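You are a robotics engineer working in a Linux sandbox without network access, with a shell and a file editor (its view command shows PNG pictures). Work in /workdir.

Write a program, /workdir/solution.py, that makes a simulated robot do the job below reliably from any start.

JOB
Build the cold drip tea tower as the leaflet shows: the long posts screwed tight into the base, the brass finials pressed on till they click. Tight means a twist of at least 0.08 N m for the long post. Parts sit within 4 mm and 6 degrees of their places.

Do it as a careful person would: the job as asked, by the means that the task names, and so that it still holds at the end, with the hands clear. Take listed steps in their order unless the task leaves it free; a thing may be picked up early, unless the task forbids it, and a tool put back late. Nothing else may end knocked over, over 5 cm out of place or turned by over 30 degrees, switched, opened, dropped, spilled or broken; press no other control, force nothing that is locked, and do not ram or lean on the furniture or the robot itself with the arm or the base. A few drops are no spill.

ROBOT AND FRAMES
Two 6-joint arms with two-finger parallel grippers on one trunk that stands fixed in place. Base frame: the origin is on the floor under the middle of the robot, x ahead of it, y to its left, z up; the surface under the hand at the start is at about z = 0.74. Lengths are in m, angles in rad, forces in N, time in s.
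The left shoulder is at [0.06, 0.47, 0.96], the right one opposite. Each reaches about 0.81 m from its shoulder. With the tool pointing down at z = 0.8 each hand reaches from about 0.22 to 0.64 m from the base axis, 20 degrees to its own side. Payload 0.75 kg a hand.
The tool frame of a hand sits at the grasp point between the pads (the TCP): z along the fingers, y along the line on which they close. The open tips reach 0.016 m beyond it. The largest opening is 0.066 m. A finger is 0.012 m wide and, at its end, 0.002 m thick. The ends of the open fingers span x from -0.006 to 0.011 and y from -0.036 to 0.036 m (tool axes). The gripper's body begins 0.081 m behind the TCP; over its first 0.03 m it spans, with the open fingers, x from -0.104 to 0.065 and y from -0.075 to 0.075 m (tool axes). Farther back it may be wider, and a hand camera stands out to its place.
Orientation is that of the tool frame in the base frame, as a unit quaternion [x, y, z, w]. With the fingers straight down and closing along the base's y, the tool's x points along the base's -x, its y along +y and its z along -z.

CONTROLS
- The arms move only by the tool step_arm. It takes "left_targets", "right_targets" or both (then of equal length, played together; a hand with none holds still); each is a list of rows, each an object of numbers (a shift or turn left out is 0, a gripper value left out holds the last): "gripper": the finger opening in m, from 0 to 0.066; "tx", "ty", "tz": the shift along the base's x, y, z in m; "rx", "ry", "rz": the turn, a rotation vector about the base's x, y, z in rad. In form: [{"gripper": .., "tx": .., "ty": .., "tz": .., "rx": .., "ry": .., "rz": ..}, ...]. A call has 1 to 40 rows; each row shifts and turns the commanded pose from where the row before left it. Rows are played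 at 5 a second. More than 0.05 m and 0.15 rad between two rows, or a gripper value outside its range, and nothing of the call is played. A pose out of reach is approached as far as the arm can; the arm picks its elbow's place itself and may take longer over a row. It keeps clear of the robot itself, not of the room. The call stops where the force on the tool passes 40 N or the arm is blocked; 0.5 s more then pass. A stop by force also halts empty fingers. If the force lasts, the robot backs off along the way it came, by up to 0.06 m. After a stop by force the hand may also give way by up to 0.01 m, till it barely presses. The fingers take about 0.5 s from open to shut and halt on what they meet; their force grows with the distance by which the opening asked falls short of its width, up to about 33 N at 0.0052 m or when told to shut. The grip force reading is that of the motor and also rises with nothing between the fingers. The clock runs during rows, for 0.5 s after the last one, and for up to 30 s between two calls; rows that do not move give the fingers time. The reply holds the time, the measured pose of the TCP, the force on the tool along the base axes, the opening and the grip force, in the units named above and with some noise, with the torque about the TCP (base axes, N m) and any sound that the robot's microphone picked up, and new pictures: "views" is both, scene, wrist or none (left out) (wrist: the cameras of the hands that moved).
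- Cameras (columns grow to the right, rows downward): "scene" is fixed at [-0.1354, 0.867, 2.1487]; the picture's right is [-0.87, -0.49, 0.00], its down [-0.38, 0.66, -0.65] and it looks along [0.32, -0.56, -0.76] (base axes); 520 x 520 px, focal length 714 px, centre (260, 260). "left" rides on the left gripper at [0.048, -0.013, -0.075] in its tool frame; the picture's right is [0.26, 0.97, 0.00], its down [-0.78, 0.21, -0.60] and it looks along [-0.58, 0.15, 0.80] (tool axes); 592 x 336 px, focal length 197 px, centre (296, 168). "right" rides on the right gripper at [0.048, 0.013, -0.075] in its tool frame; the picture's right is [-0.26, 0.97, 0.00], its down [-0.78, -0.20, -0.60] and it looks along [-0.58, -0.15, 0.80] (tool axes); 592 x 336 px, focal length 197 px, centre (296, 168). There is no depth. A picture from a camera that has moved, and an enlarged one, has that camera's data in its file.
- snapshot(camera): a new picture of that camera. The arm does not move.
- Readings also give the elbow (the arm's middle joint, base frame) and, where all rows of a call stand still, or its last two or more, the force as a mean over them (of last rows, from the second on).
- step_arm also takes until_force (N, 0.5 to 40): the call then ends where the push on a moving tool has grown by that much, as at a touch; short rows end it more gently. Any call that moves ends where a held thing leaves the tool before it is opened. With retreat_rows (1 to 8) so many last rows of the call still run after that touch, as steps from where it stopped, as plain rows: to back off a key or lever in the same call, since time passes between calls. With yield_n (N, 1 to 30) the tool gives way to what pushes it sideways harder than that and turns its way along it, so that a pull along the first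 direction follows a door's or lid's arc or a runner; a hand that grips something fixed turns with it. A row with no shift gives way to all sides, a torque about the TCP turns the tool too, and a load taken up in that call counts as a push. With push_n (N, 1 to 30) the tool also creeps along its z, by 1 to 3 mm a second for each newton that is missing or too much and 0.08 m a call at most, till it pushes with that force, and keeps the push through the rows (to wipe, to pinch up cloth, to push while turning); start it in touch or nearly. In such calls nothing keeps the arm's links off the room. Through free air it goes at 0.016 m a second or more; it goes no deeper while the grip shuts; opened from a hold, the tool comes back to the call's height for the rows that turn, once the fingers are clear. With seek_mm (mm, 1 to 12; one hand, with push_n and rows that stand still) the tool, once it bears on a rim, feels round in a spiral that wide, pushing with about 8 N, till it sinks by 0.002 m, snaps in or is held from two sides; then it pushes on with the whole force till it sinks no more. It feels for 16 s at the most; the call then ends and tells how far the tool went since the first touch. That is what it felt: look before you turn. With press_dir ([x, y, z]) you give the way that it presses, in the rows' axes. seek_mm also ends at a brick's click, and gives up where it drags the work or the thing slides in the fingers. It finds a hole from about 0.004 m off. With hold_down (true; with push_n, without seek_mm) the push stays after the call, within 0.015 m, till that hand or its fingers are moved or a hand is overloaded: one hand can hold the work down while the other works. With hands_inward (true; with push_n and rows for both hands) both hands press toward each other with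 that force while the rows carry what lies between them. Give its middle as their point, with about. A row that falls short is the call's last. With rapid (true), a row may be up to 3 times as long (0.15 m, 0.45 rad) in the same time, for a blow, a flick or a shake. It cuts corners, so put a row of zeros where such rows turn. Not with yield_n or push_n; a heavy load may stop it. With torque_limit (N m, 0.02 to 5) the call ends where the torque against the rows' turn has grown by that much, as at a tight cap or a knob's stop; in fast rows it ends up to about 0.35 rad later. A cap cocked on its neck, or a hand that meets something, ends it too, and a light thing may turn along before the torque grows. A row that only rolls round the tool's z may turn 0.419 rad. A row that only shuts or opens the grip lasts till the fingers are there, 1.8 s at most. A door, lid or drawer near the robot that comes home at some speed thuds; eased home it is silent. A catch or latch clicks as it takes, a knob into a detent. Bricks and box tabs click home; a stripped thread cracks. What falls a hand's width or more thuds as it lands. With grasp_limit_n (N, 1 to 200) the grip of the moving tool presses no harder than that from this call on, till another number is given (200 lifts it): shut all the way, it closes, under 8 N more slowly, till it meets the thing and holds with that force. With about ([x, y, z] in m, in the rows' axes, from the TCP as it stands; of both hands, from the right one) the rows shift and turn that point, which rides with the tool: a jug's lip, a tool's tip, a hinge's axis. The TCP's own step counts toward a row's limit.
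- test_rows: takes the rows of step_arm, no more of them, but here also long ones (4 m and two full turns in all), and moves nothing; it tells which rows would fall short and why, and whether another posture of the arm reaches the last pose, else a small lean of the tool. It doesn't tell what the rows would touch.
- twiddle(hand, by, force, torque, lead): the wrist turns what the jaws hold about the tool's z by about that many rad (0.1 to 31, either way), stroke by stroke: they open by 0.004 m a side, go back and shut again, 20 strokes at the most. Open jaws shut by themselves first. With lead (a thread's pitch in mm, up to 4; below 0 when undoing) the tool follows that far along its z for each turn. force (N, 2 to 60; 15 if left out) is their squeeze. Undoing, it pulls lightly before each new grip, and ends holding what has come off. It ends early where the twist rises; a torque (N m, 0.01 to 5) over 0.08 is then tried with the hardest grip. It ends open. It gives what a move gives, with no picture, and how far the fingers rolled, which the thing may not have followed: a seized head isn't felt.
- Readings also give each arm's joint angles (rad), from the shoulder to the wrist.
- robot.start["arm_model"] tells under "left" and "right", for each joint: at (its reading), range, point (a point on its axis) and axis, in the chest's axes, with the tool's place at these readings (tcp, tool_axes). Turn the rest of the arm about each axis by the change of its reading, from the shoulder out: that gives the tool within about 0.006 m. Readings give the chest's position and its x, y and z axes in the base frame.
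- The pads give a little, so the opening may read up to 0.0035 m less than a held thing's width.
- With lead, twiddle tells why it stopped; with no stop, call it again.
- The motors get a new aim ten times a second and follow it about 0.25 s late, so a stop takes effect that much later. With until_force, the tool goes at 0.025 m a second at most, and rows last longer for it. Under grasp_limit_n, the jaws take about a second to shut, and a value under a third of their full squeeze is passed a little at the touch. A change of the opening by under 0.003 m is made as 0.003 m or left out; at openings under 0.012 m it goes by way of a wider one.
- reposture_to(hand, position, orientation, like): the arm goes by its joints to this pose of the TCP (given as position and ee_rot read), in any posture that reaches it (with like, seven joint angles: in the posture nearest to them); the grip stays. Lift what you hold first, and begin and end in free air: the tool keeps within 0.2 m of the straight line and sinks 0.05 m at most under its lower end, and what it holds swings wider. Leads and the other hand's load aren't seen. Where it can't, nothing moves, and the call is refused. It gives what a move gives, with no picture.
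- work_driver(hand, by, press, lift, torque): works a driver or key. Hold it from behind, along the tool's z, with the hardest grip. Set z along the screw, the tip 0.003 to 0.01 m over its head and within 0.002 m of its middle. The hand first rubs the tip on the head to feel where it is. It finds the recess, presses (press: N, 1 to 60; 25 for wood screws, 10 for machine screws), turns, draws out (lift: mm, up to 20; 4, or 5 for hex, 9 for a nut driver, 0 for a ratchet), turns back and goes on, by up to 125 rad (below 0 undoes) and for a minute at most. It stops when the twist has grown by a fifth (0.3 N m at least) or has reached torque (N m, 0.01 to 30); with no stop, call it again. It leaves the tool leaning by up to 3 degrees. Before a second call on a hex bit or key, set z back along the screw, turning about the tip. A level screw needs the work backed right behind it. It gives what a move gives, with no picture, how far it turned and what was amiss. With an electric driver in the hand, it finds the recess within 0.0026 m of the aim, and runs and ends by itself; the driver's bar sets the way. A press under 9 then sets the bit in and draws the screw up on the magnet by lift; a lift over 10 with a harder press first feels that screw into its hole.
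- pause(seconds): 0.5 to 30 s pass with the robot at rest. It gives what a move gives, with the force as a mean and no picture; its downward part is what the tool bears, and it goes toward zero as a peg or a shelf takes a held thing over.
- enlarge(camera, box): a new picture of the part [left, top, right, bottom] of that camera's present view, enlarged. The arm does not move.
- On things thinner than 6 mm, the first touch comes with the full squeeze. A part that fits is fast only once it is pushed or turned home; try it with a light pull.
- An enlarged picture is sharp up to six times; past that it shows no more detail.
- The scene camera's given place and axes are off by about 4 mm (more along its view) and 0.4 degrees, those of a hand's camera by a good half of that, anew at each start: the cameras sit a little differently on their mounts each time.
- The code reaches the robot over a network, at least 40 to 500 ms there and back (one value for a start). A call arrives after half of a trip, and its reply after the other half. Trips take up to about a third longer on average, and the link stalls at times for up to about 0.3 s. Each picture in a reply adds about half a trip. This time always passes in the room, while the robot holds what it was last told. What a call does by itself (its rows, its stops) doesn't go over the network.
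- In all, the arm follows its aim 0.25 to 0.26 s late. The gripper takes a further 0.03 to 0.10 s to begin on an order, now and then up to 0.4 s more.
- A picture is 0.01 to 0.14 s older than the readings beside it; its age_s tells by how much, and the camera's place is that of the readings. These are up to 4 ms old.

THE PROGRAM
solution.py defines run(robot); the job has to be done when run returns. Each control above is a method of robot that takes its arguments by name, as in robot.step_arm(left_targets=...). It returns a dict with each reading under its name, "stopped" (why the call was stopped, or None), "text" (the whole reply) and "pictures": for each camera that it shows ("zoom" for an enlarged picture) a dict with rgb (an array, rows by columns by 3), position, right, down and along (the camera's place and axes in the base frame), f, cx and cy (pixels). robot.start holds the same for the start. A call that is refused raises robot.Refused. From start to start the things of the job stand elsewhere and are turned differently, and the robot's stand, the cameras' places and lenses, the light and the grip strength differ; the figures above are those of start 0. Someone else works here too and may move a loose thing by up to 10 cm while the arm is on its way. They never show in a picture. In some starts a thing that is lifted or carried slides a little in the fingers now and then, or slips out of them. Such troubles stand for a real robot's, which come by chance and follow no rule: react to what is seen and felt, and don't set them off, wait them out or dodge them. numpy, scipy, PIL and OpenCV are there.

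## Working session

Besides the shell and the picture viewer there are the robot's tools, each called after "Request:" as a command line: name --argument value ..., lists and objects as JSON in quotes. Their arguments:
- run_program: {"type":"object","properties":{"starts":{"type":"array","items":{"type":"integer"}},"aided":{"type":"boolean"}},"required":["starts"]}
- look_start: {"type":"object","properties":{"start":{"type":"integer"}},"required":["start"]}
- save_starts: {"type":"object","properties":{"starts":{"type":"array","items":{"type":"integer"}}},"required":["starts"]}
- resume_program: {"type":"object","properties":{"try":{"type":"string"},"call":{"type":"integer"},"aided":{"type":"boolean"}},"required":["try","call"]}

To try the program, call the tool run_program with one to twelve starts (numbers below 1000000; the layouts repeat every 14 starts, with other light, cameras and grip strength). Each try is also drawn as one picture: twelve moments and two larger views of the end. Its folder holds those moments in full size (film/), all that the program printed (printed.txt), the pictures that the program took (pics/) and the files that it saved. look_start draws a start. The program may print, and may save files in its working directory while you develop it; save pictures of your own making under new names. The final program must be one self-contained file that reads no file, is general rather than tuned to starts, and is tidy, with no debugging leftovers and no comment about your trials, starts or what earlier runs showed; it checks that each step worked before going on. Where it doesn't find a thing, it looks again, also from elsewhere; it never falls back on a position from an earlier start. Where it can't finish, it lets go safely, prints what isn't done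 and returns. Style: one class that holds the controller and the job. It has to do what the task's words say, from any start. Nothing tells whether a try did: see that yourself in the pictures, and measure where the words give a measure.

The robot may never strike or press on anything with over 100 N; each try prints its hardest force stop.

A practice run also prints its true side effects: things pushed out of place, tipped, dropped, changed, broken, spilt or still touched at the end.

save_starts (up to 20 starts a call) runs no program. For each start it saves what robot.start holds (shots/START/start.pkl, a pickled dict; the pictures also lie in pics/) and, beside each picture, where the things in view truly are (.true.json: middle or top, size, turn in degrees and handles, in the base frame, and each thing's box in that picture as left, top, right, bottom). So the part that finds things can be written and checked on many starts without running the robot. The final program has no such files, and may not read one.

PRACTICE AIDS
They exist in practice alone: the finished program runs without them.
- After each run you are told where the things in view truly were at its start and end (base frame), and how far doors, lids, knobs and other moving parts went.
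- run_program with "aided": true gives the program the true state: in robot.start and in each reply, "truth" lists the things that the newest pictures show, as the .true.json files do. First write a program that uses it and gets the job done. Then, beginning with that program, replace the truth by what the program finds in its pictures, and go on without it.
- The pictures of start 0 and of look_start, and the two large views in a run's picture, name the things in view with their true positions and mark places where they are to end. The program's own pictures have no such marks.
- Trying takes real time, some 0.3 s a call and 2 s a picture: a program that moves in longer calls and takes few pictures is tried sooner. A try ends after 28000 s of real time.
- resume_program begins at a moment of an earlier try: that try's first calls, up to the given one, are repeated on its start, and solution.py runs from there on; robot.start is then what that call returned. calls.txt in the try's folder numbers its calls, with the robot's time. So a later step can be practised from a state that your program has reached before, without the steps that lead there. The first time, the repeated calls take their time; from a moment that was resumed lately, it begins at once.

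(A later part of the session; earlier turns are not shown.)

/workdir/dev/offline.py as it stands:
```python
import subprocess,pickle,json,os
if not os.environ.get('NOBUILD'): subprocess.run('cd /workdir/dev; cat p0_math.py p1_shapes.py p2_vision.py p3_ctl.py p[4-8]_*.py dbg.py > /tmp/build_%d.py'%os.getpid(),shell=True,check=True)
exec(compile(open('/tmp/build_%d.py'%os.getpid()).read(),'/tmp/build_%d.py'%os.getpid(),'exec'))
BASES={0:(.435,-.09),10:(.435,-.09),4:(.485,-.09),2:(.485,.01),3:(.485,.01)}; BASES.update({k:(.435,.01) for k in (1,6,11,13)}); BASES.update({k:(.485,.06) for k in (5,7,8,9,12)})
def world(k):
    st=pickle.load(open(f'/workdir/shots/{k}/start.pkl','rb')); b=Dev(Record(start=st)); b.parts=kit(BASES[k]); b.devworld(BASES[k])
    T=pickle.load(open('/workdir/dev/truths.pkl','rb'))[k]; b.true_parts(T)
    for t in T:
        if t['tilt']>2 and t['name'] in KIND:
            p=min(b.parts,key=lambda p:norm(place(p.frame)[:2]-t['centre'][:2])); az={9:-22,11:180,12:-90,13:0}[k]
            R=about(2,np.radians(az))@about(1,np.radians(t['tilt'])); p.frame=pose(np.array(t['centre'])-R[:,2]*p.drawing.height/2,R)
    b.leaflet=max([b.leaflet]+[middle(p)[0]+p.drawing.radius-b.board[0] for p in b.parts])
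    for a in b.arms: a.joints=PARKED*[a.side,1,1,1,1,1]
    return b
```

View /tmp/m.png

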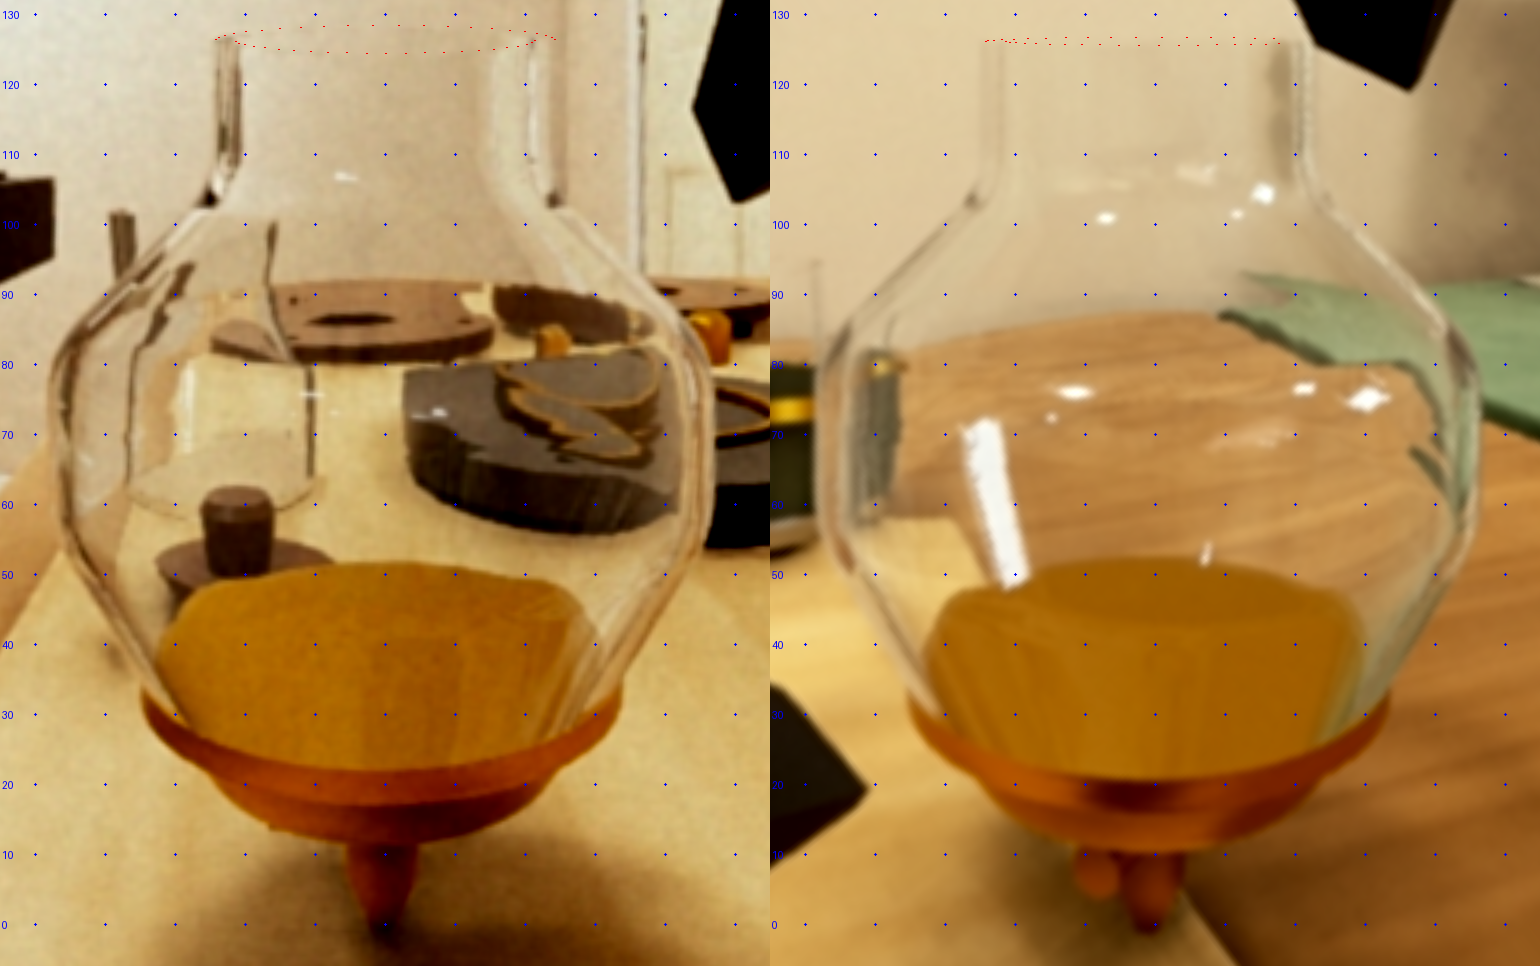

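```bash
cd /workdir; grep -E "CKPT|== plan|SETBACK" runs/025_start12/log.txt | cut -c1-170; grep -n -B2 -A45 "== plan long post" runs/025_start12/log.txt | sed -n 1,90p | cut -c1-190; cat dev/t_find.py dev/vdata.py dev/t_grasp.py dev/t_why.py
```

```text
CKPT 63 prepared cpu 114 wall 709 t 150.1
== plan long post : long post [ 617.5 -164.7  756.7] right cost 2.0 tilt 0.88>0.88 cpu 12.7 t150 final
CKPT 277 long post True cpu 134 wall 1555 t 619.5
== plan long post : long post [617.8 -94.7 756.5] right cost 1.4 tilt 0.80>0.80 cpu 3.0 t620 final
CKPT 426 long post True cpu 145 wall 2071 t 943.9
== plan long post : long post [ 617.4 -234.9  756.5] right cost 0.5 tilt 0.56>0.56 cpu 0.9 t944 final
CKPT 589 long post True cpu 155 wall 2623 t 1323.9
== plan flask : flask [ 483.  -359.8  748. ] right cost 5.2 tilt 0.42>0.64 cpu 3.3 t1324 [ 348.2 -104.   750. ]
== plan flask : flask [ 349.6 -113.9  750.7] left cost 1.5 tilt 0.40>0.40 cpu 1.0 t1434 final
CKPT 665 flask True cpu 171 wall 2799 t 1500.7
== plan shelf : shelf [394.1 261.3 761.5] left cost 1.5 tilt 0.08>0.08 cpu 2.2 t1501 final
CKPT 702 shelf True cpu 177 wall 2874 t 1574.3
== plan glass : glass [ 396.8 -225.8  749.9] right cost 1.1 tilt 0.80>0.80 cpu 1.1 t1574 final
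CKPT 740 glass True cpu 182 wall 2950 t 1654.5
== plan short post : short post [ 522.3 -234.5  749.6] right cost 0.7 tilt 0.88>0.88 cpu 8.1 t1654 final
CKPT 775 short post True cpu 193 wall 3025 t 1723.9
== plan short post : short post [ 522.5 -164.3  749.8] right cost 0.6 tilt 0.80>0.80 cpu 4.0 t1724 final
CKPT 812 short post True cpu 200 wall 3117 t 1795.1
== plan short post : short post [522.7 -94.3 749.8] right cost 0.4 tilt 0.80>0.80 cpu 0.7 t1795 final
CKPT 846 short post True cpu 204 wall 3196 t 1852.7
== plan shelf : shelf [574.5 360.4 761.2] left cost 1.7 tilt 0.40>0.40 cpu 0.8 t1853 final
CKPT 884 shelf True cpu 209 wall 3300 t 1922.7
== plan finial : finial [668.5 203.1 749.6] left cost 0.9 tilt 0.80>0.80 cpu 2.6 t1923 final
CKPT 952 finial True cpu 215 wall 3474 t 2036.6
== plan finial : finial [508.  243.8 749.1] left cost 0.3 tilt 0.24>0.24 cpu 1.3 t2037 final
CKPT 1021 finial True cpu 219 wall 3630 t 2141.2
== plan finial : finial [569.9 185.5 748.9] left cost 0.7 tilt 0.56>0.56 cpu 0.3 t2141 final
CKPT 1092 finial True cpu 222 wall 3808 t 2255.4
== plan globe : globe [ 607.  -322.2  749.8] right cost 2.8 tilt 1.29>1.29 cpu 0.3 t2255 final
!! SETBACK 1097 t2271 globe the globe is not where it was
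== plan globe : globe [ 605.6 -322.5  749.5] right cost 2.8 tilt 1.29>1.29 cpu 0.4 t2308 final
!! SETBACK 1116 t2317 globe the globe is not where it was
== plan globe : globe [ 605.2 -322.1  749.7] right cost 2.8 tilt 1.29>1.29 cpu 0.3 t2343 final
!! SETBACK 1132 t2353 globe the globe is not where it was
== plan globe : globe [ 605.2 -322.2  749.7] right cost 2.8 tilt 1.29>1.29 cpu 0.3 t2379 final
!! SETBACK 1148 t2391 globe the globe is not where it was
== plan globe : globe [ 605.3 -322.2  749.7] right cost 2.8 tilt 1.29>1.29 cpu 0.3 t2418 final
!! SETBACK 1164 t2432 globe the globe is not where it was
== plan globe : globe [ 605.3 -322.1  749.8] right cost 2.8 tilt 1.29>1.29 cpu 0.3 t2459 final
!! SETBACK 1180 t2472 globe the globe is not where it was
CKPT 1180 fail t 2471.7
17-   cup [ 402.4 -294.3  769.8] lean 0 610 0.76
18-CKPT 63 prepared cpu 114 wall 709 t 150.1
19:== plan long post : long post [ 617.5 -164.7  756.7] right cost 2.0 tilt 0.88>0.88 cpu 12.7 t150 final
20-   68 t181 long post 125 1.00 [ 0.9 -0.1  0.8  2.5 -2.  -0. ] F [ 0.4 -0.3 -0.2] w35.0
21-   70 t183 long post 122 0.99 [-0.  -0.1  0.1 -0.9 -2.4 -2.1] F [-2.7 -1.6  0.3] w35.0
22-   75 t192 long post 122 0.99 [  1.    2.5   2.1  12.2 -23.1  -8.3] F [ 0.3  1.  -1.2] w35.0
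23-   83 t212 long post 158 0.95 [  3.7   0.9  -9.7 -26.6 -20.    0. ] F [1.2 1.5 0.7] w14.9
24-   86 t214 long post 151 0.99 [ 0.7  0.1  0.6  8.5  1.1 -0. ] F [-3.6 -4.2  0.3] w14.9
25-   87 t218 long post 151 0.99 [-0.2] F [-1.3 -1.7  6.1] w14.9
26-   91 t222 long post 212 0.99 [ 0.1  0.5  0.1  1.9 -2.7  0. ] F [ 3.8  4.4 -0.6] w34.8
27-   105 t252 long post 93 1.00 [ 0.   4.9  0.2 -0.1  8.3] F [-3.8  4.   0.4] w35.0
28-      pad -9 off 8.4 y -0.1 tilt 0.55 w 18.0 ff 9.9
29-      pad -6 off 6.8 y 0.9 tilt 0.57 w 18.0 ff 9.9
30-      pad -3 off 3.6 y 1.6 tilt 0.56 w 18.0 ff 9.6
31-      pad 3 off -1.2 y 1.5 tilt 0.56 w 17.5 ff 9.8
32-      pad 7 off -6.8 y 2.2 tilt 0.56 w 15.1 ff 9.8
33-      pad 11 off -9.8 y 2.3 tilt 0.56 w 14.2 ff 9.3
34-      pad 15 off -12.2 y 1.8 tilt 0.55 w 13.0 ff 9.7
35-      stroke 1.57 left -0.00 off -0.7 y 1.4 tilt 0.56 w 17.5 ff 9.9 Tz 0.03 F [-3.8  1.5 -0.5] holder [ 0.3  0.2 17.5]
36-   139 t315 long post 91 1.00 [ 1.6  4.6 -0.1 -0.1 15.9] F [0.7 0.6 0.1] w34.6
37-      stroke 1.57 left -0.01 off -2.2 y 1.2 tilt 0.56 w 17.5 ff 9.7 Tz 0.03 F [-5.   2.4  1.2] holder [ 1.7  0.  17.3]
38-   145 t330 long post 91 1.00 [ 3.1  4.3 -0.3 -0.2 16.6] F [-1.6  2.1  0.7] w34.6
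39-      stroke 1.57 left -0.00 off 0.3 y 0.7 tilt 0.56 w 17.5 ff 10.1 Tz 0.05 F [-4.6  3.7  0.3] holder [ 0.1 -0.3 16.7]
40-   150 t342 long post 89 1.00 [ 4.7  4.2 -0.6 -0.3 16.5] F [-1.8  2.  -0.4] w34.6
41-      stroke 1.57 left -0.00 off 0.4 y 0.7 tilt 0.55 w 17.8 ff 10.0 Tz 0.03 F [-6.4  3.1 -0.4] holder [ 1.7 -0.2 16.8]
42-   155 t353 long post 91 0.99 [ 6.3  4.  -0.9  0.2 23.5] F [-3.4  2.9 -0.5] w34.8
43-      stroke 1.57 left 0.01 off 0.0 y 0.7 tilt 0.56 w 17.5 ff 10.2 Tz 0.03 F [-4.1  2.6 -0.5] holder [ 1.  -0.3 17.5]
44-   161 t367 long post 91 0.99 [ 7.9  3.8 -0.9  0.3 23.7] F [-2.6  2.7  0.2] w34.6
45-      stroke 1.57 left -0.00 off -0.0 y 0.7 tilt 0.55 w 17.5 ff 9.7 Tz 0.03 F [-3.2  1.5  0.6] holder [ 0.6  0.1 17.1]
46-   167 t382 long post 91 1.00 [ 9.4  3.6 -1.   0.3 24.6] F [-1.2  0.4  0.1] w34.6
47-      stroke 1.57 left -0.00 off 0.0 y 0.7 tilt 0.56 w 18.0 ff 9.5 Tz 0.04 F [-4.7  2.2  0. ] holder [ 0.9 -0.7 17.4]
48-   173 t394 long post 90 0.99 [11.   3.2 -1.2  0.4 26. ] F [-1.9  2.   0. ] w34.8
49-      stroke 1.57 left -0.01 off -0.5 y 0.7 tilt 0.56 w 17.8 ff 9.6 Tz 0.0 F [-2.2  1.2  0.1] holder [ 0.6 -0.7 17.3]
50-   179 t408 long post 91 0.98 [12.6  3.1 -1.5  0.4 23.5] F [-1.4  2.5 -0.2] w34.8
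51-      stroke 1.57 left -0.00 off 1.8 y 0.5 tilt 0.56 w 17.8 ff 10.0 Tz 0.05 F [-4.4  1.9  0.2] holder [ 1.3 -0.6 17. ]
52-   185 t421 long post 89 0.99 [14.2  2.9 -1.   0.3 25.4] F [ 0.5  0.8 -0.2] w34.8
53-      stroke 1.57 left -0.00 off -0.5 y 0.9 tilt 0.56 w 17.5 ff 9.8 Tz 0.01 F [-5.   3.2  0.1] holder [ 0.1 -0.6 16.3]
54-   191 t434 long post 91 0.99 [15.7  2.7 -1.2  0.3 22.8] F [-2.2  1.9  0.1] w34.6
55-      stroke 1.57 left -0.00 off -0.2 y 0.7 tilt 0.56 w 17.5 ff 10.2 Tz 0.01 F [-5.7  4.3  1.5] holder [ 0.4  0.5 13.7]
56-   197 t446 long post 91 1.00 [17.3  2.5 -1.   0.4 24.3] F [-1.7  2.4 -0.5] w34.6
57-      stroke 1.57 left -0.00 off -0.4 y 0.9 tilt 0.56 w 17.8 ff 10.1 Tz 0.04 F [-5.2  2.6 -0.1] holder [-1.  -0.2 17.8]
58-   202 t458 long post 89 0.99 [18.9  2.2 -1.3  0.2 24.4] F [ 0.1  0.9 -0.8] w34.6
59-      stroke 1.57 left 0.00 off 1.8 y 0.6 tilt 0.55 w 17.8 ff 10.1 Tz 0.05 F [-3.   1.2  0.5] holder [ 0.8 -0.5 17.4]
60-   208 t472 long post 89 0.99 [20.5  2.  -1.5  0.4 24.1] F [ 1.7  0.1 -0.5] w34.8
61-      stroke 1.57 left -0.01 off -0.2 y 0.4 tilt 0.56 w 17.5 ff 9.5 Tz 0.06 F [-3.9  2.2 -0.2] holder [ 0.4 -0.3 17. ]
62-   214 t484 long post 90 1.00 [22.   1.8 -1.3  0.2 23.7] F [ 0.6 -1.   0.5] w34.6
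63-      stroke 1.57 left 0.00 off 0.1 y 0.8 tilt 0.56 w 17.5 ff 9.1 Tz 0.05 F [-3.5  2.1 -0.8] holder [-0.3 -0.7 18.9]
64-   220 t497 long post 89 1.00 [23.6  1.6 -1.1  0.3 25.1] F [-1.   1.8 -1.2] w34.6
--
83-   truth  base [([0.483, 0.06, 0.761], -89.0, 0, [0.75, 0.772])] est mid [486.7  56.4 761.3] z0 750.3 lean [1.7 1.2]
84-CKPT 277 long post True cpu 134 wall 1555 t 619.5
85:== plan long post : long post [617.8 -94.7 756.5] right cost 1.4 tilt 0.80>0.80 cpu 3.0 t620 final
86-   282 t632 long post 143 0.94 [-0.7  0.3  0.6  0.2  1.3 -0.1] F [ 0.4  0.3 -0.1] w35.0
87-   284 t634 long post 139 0.95 [ 0.2 -0.2  0.6 -0.3  0.6  0.1] F [-3.5 -2.   0.4] w35.0
88-   288 t642 long post 139 0.95 [-2.2  0.8  0.  -2.2 -2.   3.1] F [-4.2 -2.2  0.9] w35.0
89-   298 t665 long post 83 1.00 [  0.3   0.  -32.9 -24.7 -17.2   0. ] F [-3.  -2.1 -0.7] w15.6
90-   301 t668 long post 92 0.98 [  1.    0.6 -14.   -7.2 -17.2   0. ] F [0.2 0.9 0.2] w15.6
91-   304 t671 long post 98 0.99 [ 0.4  1.5 -5.5 -0.4 -5.5  0. ] F [ 0.3  0.3 -0.6] w15.6
92-   307 t674 long post 99 0.99 [ 0.6  2.  -2.6  0.5 -4.4  0. ] F [ 1.1 -0.3  0.7] w15.6
93-   310 t677 long post 100 0.97 [ -1.7   0.7 -11.1   4.5   3.1  -0. ] F [ 0.5  0.  -2.4] w15.6
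94-   313 t680 long post 98 0.99 [ 1.5 -0.3 -4.7 -1.2  3.7  0. ] F [0.2 0.  0. ] w15.6
95-   316 t683 long post 100 0.99 [ 2.3  0.1 -0.4  5.1  5.2 -0. ] F [1.2 0.4 0.1] w15.6
96-   319 t686 long post 99 0.99 [  0.4  -1.  -11.2  -1.7  -5.    0. ] F [ 1.   0.6 -1.5] w15.6
97-   322 t689 long post 102 0.99 [-1.3 -0.8 -6.3 -2.   5.4  0. ] F [1.1 0.5 1. ] w15.6
98-   323 t693 long post 102 0.99 [-0.5] F [-1.5 -3.6  2.7] w15.6
99-   327 t697 long post 165 0.99 [-0.   0.2 -0.3  2.1 -6.3  0. ] F [ 3.5  3.6 -1.5] w34.8
100-   341 t726 long post 140 0.99 [ 0.   5.  -2.   0.1 13.3] F [-0.9 -0.3 -0.1] w34.8
101-      stroke 2.44 left -0.01 off -1.5 y 0.4 tilt 0.55 w 17.8 ff 9.9 Tz 0.08 F [-4.7  3.3  2.2] holder [ 5.1  3.9 12. ]
102-   347 t742 long post 130 0.96 [ 2.4  4.6 -2.5 -0.7 14.2] F [ 0.9 -2.2 -1.3] w34.8
103-      stroke 2.44 left -0.00 off -2.4 y 0.5 tilt 0.56 w 17.5 ff 9.6 Tz 0.03 F [-7.5  4.5  3.1] holder [ 3.4  4.8 12.4]
104-   353 t757 long post 137 0.94 [ 4.9  4.2 -3.4 -0.8 11.6] F [ 0.7 -0.4 -0.5] w34.6
105-      stroke 2.44 left -0.00 off -1.8 y 0.1 tilt 0.56 w 17.8 ff 10.2 Tz 0.08 F [-5.5  3.4  3.2] holder [ 2.   3.4 13.3]
106-   359 t773 long post 138 0.97 [ 7.3  3.8 -3.3 -1.1  8.8] F [-1.3  2.5  0. ] w34.8
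107-      stroke 2.44 left -0.01 off -2.6 y 0.3 tilt 0.55 w 17.5 ff 9.6 Tz 0.05 F [-5.2  4.5  3.8] holder [ 1.4  2.6 14.5]
108-   365 t788 long post 127 0.94 [ 9.8  3.5 -3.2 -0.6  9. ] F [ 0.9 -1.4 -0.4] w34.6
109-      stroke 2.44 left -0.01 off -1.0 y -0.2 tilt 0.56 w 17.5 ff 9.4 Tz 0.07 F [-4.   3.1  4.2] holder [ 2.2  3.  14.8]
110-   371 t804 long post 139 0.95 [12.2  3.  -3.7 -1.5  5.8] F [ 0.4 -0.2 -1.4] w34.6
111-      stroke 2.44 left -0.00 off -1.5 y -0.0 tilt 0.55 w 17.5 ff 9.7 Tz 0.08 F [-5.3  4.1  2.2] holder [ 1.1  1.5 15.3]
112-   376 t817 long post 138 0.96 [14.7  2.7 -3.8 -2.   7.3] F [-0.1  0.8 -0.2] w34.6
113-      stroke 2.44 left -0.01 off -2.3 y 0.1 tilt 0.56 w 17.5 ff 9.6 Tz 0.09 F [-5.1  3.8  2. ] holder [ 1.   1.6 15.1]
114-   382 t833 long post 131 0.93 [17.1  2.3 -3.5 -2.   4.7] F [-0.3 -0.1 -0.8] w34.6
115-      stroke 2.44 left -0.01 off -2.7 y 0.2 tilt 0.56 w 17.5 ff 9.7 Tz 0.07 F [-5.4  3.7  4.9] holder [-0.1  1.5 13.8]
116-   388 t850 long post 138 0.96 [19.6  1.9 -3.6 -2.2  3.5] F [-2.1  0.9 -1.4] w34.6
117-      stroke 2.44 left -0.01 off -1.4 y 0.3 tilt 0.55 w 17.5 ff 9.8 Tz 0.02 F [-3.1  2.4  3.8] holder [ 1.   0.4 14.4]
118-   394 t865 long post 125 0.97 [22.   1.5 -3.5 -1.3  5.2] F [ 0.5 -0.8 -1.9] w34.6
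119-      stroke 2.44 left -0.01 off -2.2 y -0.2 tilt 0.56 w 17.8 ff 9.4 Tz 0.11 F [-5.9  4.5  4.1] holder [ 1.   0.8 15.6]
120-   400 t881 long post 136 0.96 [24.5  1.1 -3.7 -1.4  1.1] F [-0.1 -0.8 -0.6] w34.8
121-  [401 step_arm] stopped in row 17 (left hand): the torque grew by the amount asked; the commanded pose is now the measured one ['stopped in row 17 (left hand): the torque grew by the am
122-      stroke 2.44 left 0.57 off -1.5 y 0.4 tilt 0.56 w 17.5 ff 9.9 Tz -0.04 F [-0.3  1.3  3.9] holder [-0.5  0.6  0.6]
123-   405 t895 long post 124 0.98 [26.4  0.8 -3.6 -2.3  1.2] F [ 0.7 -1.7 -0.2] w34.6
exec(open('/workdir/dev/vdata.py').read())
for st in sys.argv[1:]:
    b,scene,views=load(st); t=time.process_time(); print('start',st)
    b.find('base',[scene],half=(.2,.4))
    if b.base.lost: print('no base'); continue
    b.board=place(b.base.frame)*[1,1,0]+.75*UP; b.find('shelf',[scene])
    extra=[v for v in views if v.tag!='cal']
    def look_from(arm,spot,*a,**k): print('    look',arm.name,spot*1e3,[p.kind for p in b.parts if p.lost]); return False
    b.look_from=look_from
    b.inspect=lambda p: print('    inspect',p.kind,middle(p)*1e3) or [scene]+views
    b.register([scene]+[v for v in views if v.tag=='cal'])
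    print('  ',' '.join('%s:%s'%(p.kind,'LOST' if p.lost else '%.0f/%.0f'%(norm(err(b,p.kind,p.frame)),np.degrees(lean(p.frame)))) for p in b.parts if p.kind!='cup' or p.lost))
    print('  cups',[(place(c.frame)-b.board)*1e3 for c in b.fixtures if c.kind=='cup'],[trust(c) for c in b.fixtures if c.kind=='cup'],len(b.fixtures))
    print('  cpu %.1f'%(time.process_time()-t))
exec(open('/workdir/dev/offline.py').read())
import sys,glob
def load(st,run='023'):
    V=pickle.load(open(f'/workdir/runs/{run}_start{st}/V.pkl','rb')); b=Dev(Record(start=V['start'])); views=[]
    W=V['views'][0]['pic']; big=cv2.resize(W['rgb'],None,fx=2,fy=2,interpolation=cv2.INTER_LINEAR)
    def mk(v,pic):
        for a,q,w in zip(b.arms,v['joints'],v['widths']): a.joints=q; a.width=w; a.frame=true_frame(a,q)
        cam=b.scene if v['name']=='scene' else b.camera_of(b.left if v['name']=='left' else b.right)
        view=make_view(pic,cam); b.mask_robot(view); view.tag=v['tag']; return view
    for v in V['views'][1:9]:
        p=v['pic']; s=2*W['f']/p['f']; M=np.array([[s,0,2*W['cx']-s*p['cx']+.5*s-.5],[0,s,2*W['cy']-s*p['cy']+.5*s-.5]])
        cv2.warpAffine(cv2.GaussianBlur(p['rgb'],(0,0),.5),M,big.shape[1::-1],dst=big,borderMode=cv2.BORDER_TRANSPARENT)
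    scene=mk(V['views'][0],dict(W,rgb=big,f=2*W['f'],cx=2*W['cx'],cy=2*W['cy']))
    b.T=[t for t in V['truth'] if t['name'] in KIND]
    return b,scene,[mk(v,v['pic']) for v in V['views'][9:]]
def err(b,kind,frame):
    m=place(frame)+frame[:3,2]*DRAWINGS[kind].height/2; T=[np.array(t['centre']) for t in b.T if KIND[t['name']]==kind]
    return min((m-t for t in T),key=norm)*1e3 if T else m*1e3
def report(b,kind,found): print('  %-10s'%kind,' | '.join('%.2f c%.2f m%.2f n%d e%.0f'%(f[0],f[2],f[3],f[4],norm(err(b,kind,f[1]))) for f in found))
exec(open('/workdir/dev/offline.py').read())
import sys
for k in map(int,sys.argv[1:]):
    b=world(k); print('== start',k,place(b.base.frame)*1e3)
    for step in b.steps:
        t=time.process_time()
        if not [p for p in b.parts if p.kind==step.kind and not p.seated]: print(step.kind,'none known'); continue
        out='%-10s'%step.kind; cost=0
        for _ in range(6):
            try: g=b.plan(step)
            except Setback as e: out+=' '+str(e); x=[p for p in b.loose() if p.kind==step.kind][0]; out+=' pick %.1f put %.1f'%(b.site(x,x.frame,LIFT).costs.min(),b.site(x,b.seat_of(step),HANDLING[x.kind].rise).costs.min()); cost=99; break
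            x=g.part; cost=max(cost,g.cost); T=x.frame@g.tool; T2=g.goal@g.spin@g.tool
            out+=' %s %s c%.1f tilt %.2f>%.2f az %.0f>%.0f'%('' if x.kind==step.kind else x.kind,g.arm.name[0],g.cost,np.arccos(-T[2,2]),np.arccos(-T2[2,2]),*[np.degrees(np.arctan2(M[1,2],M[0,2])) for M in (T,T2)])+(' ROLL' if T[2,0]>0 else '')
            if g.final: break
            x.frame=g.goal; out+=' via %s'%(place(g.goal)[:2]*1e3)
        if x.kind=='shelf': b.fixtures.append(new_part("stand", pose(b.surface(place(x.frame)))))
        x.frame=b.seat_of(step); x.seated=True; step.part=x
        if step.kind=='long post':
            w=b.choose_turning(x); out+=' | turn %s c%.1f sweep %.0f tilt %.2f h %.0f'%(w.arm.name[0],w.cost,np.degrees(w.sweep),np.arccos(-w.tool[2,2]),w.tool[2,3]*1e3)+' bear %s tilt %.2f'%((place(w.bearing)-place(x.frame))*1e3,np.arccos(-w.bearing[2,2]))
        if cost>3.5 or len(sys.argv)==2 or step.kind=='long post': print(out,'cpu %.1f'%(time.process_time()-t))
exec(open('/workdir/dev/offline.py').read())
import sys
def why(b,part,frame,rise,n=3,back=APPROACH):
    how=HANDLING[part.kind]; si=Record(drawing=part.drawing,frame=frame); tools=frame@how.tools.reshape(-1,4,4)
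    st=[(backed(tools,k*back),how.opening) for k in (0,.4,1)]+[(shifted(tools,up*UP),how.width) for up in np.arange(rise,0,-.045)]
    for arm in b.arms:
        q=inverse(arm,np.array([f for f,_ in st])); room=margin(arm,q).min(0); al=np.nonzero(room>0)[0]
        if not len(al): print('   ',arm.name,'unreachable',room.max()); continue
        obs=[o for o in b.parts+b.fixtures if o is not part]; G=[]
        for k,(_,op) in enumerate(st):
            c,r=arm_balls(arm,q[k,al],op); g=[gap_to(o,c,r) for o in obs]+[gap_to(si,c,r) if op==how.opening else 1+0*c[...,0]]
            P,F=b.parts,b.fixtures; b.parts=b.fixtures=[]; g.append(b.room_gaps(c,r)); b.parts,b.fixtures=P,F; G.append(g)
        G=np.array(G); G[...,:FINGER_BALLS]*=2; m=G.min((0,1,3))
        for i in np.argsort(-m)[:n]:
            k,o,ball=np.unravel_index(G[:,:,i].argmin(),G[:,:,i].shape); T=tools[al[i]]
            print('   ',arm.name,'gap %.1f room %.2f tilt %.2f az %.0f%s z%.0f'%(m[i]*1e3,room[al[i]],np.arccos(-T[2,2]),np.degrees(np.arctan2(T[1,2],T[0,2])),' ROLL' if T[2,0]>0 else '',(T[2,3]-frame[2,3])*1e3),'station',k,([x.kind for x in obs]+['self','room'])[o],'ball',ball,(hand_balls(.03,arm.side)[ball]*1e3 if ball<len(hand_balls(.03,1)) else ''))
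if __name__=='__main__':
  k=int(sys.argv[1]); kind=sys.argv[2]; b=world(k); x=b.get(kind)
  for i,step in enumerate(b.steps):
    if step.kind==kind and len(sys.argv)>3: print('put'); why(b,x,b.seat_of(step),HANDLING[kind].rise); break
    if len(sys.argv)==3 and i in (0,1,3,6,9,13): print('before',i,step.kind); why(b,x,x.frame,LIFT,2)
    p=sorted([p for p in b.loose() if p.kind==step.kind],key=lambda p:-p.frame[1,3])[0]; p.frame=b.seat_of(step); p.seated=True; step.part=p
```

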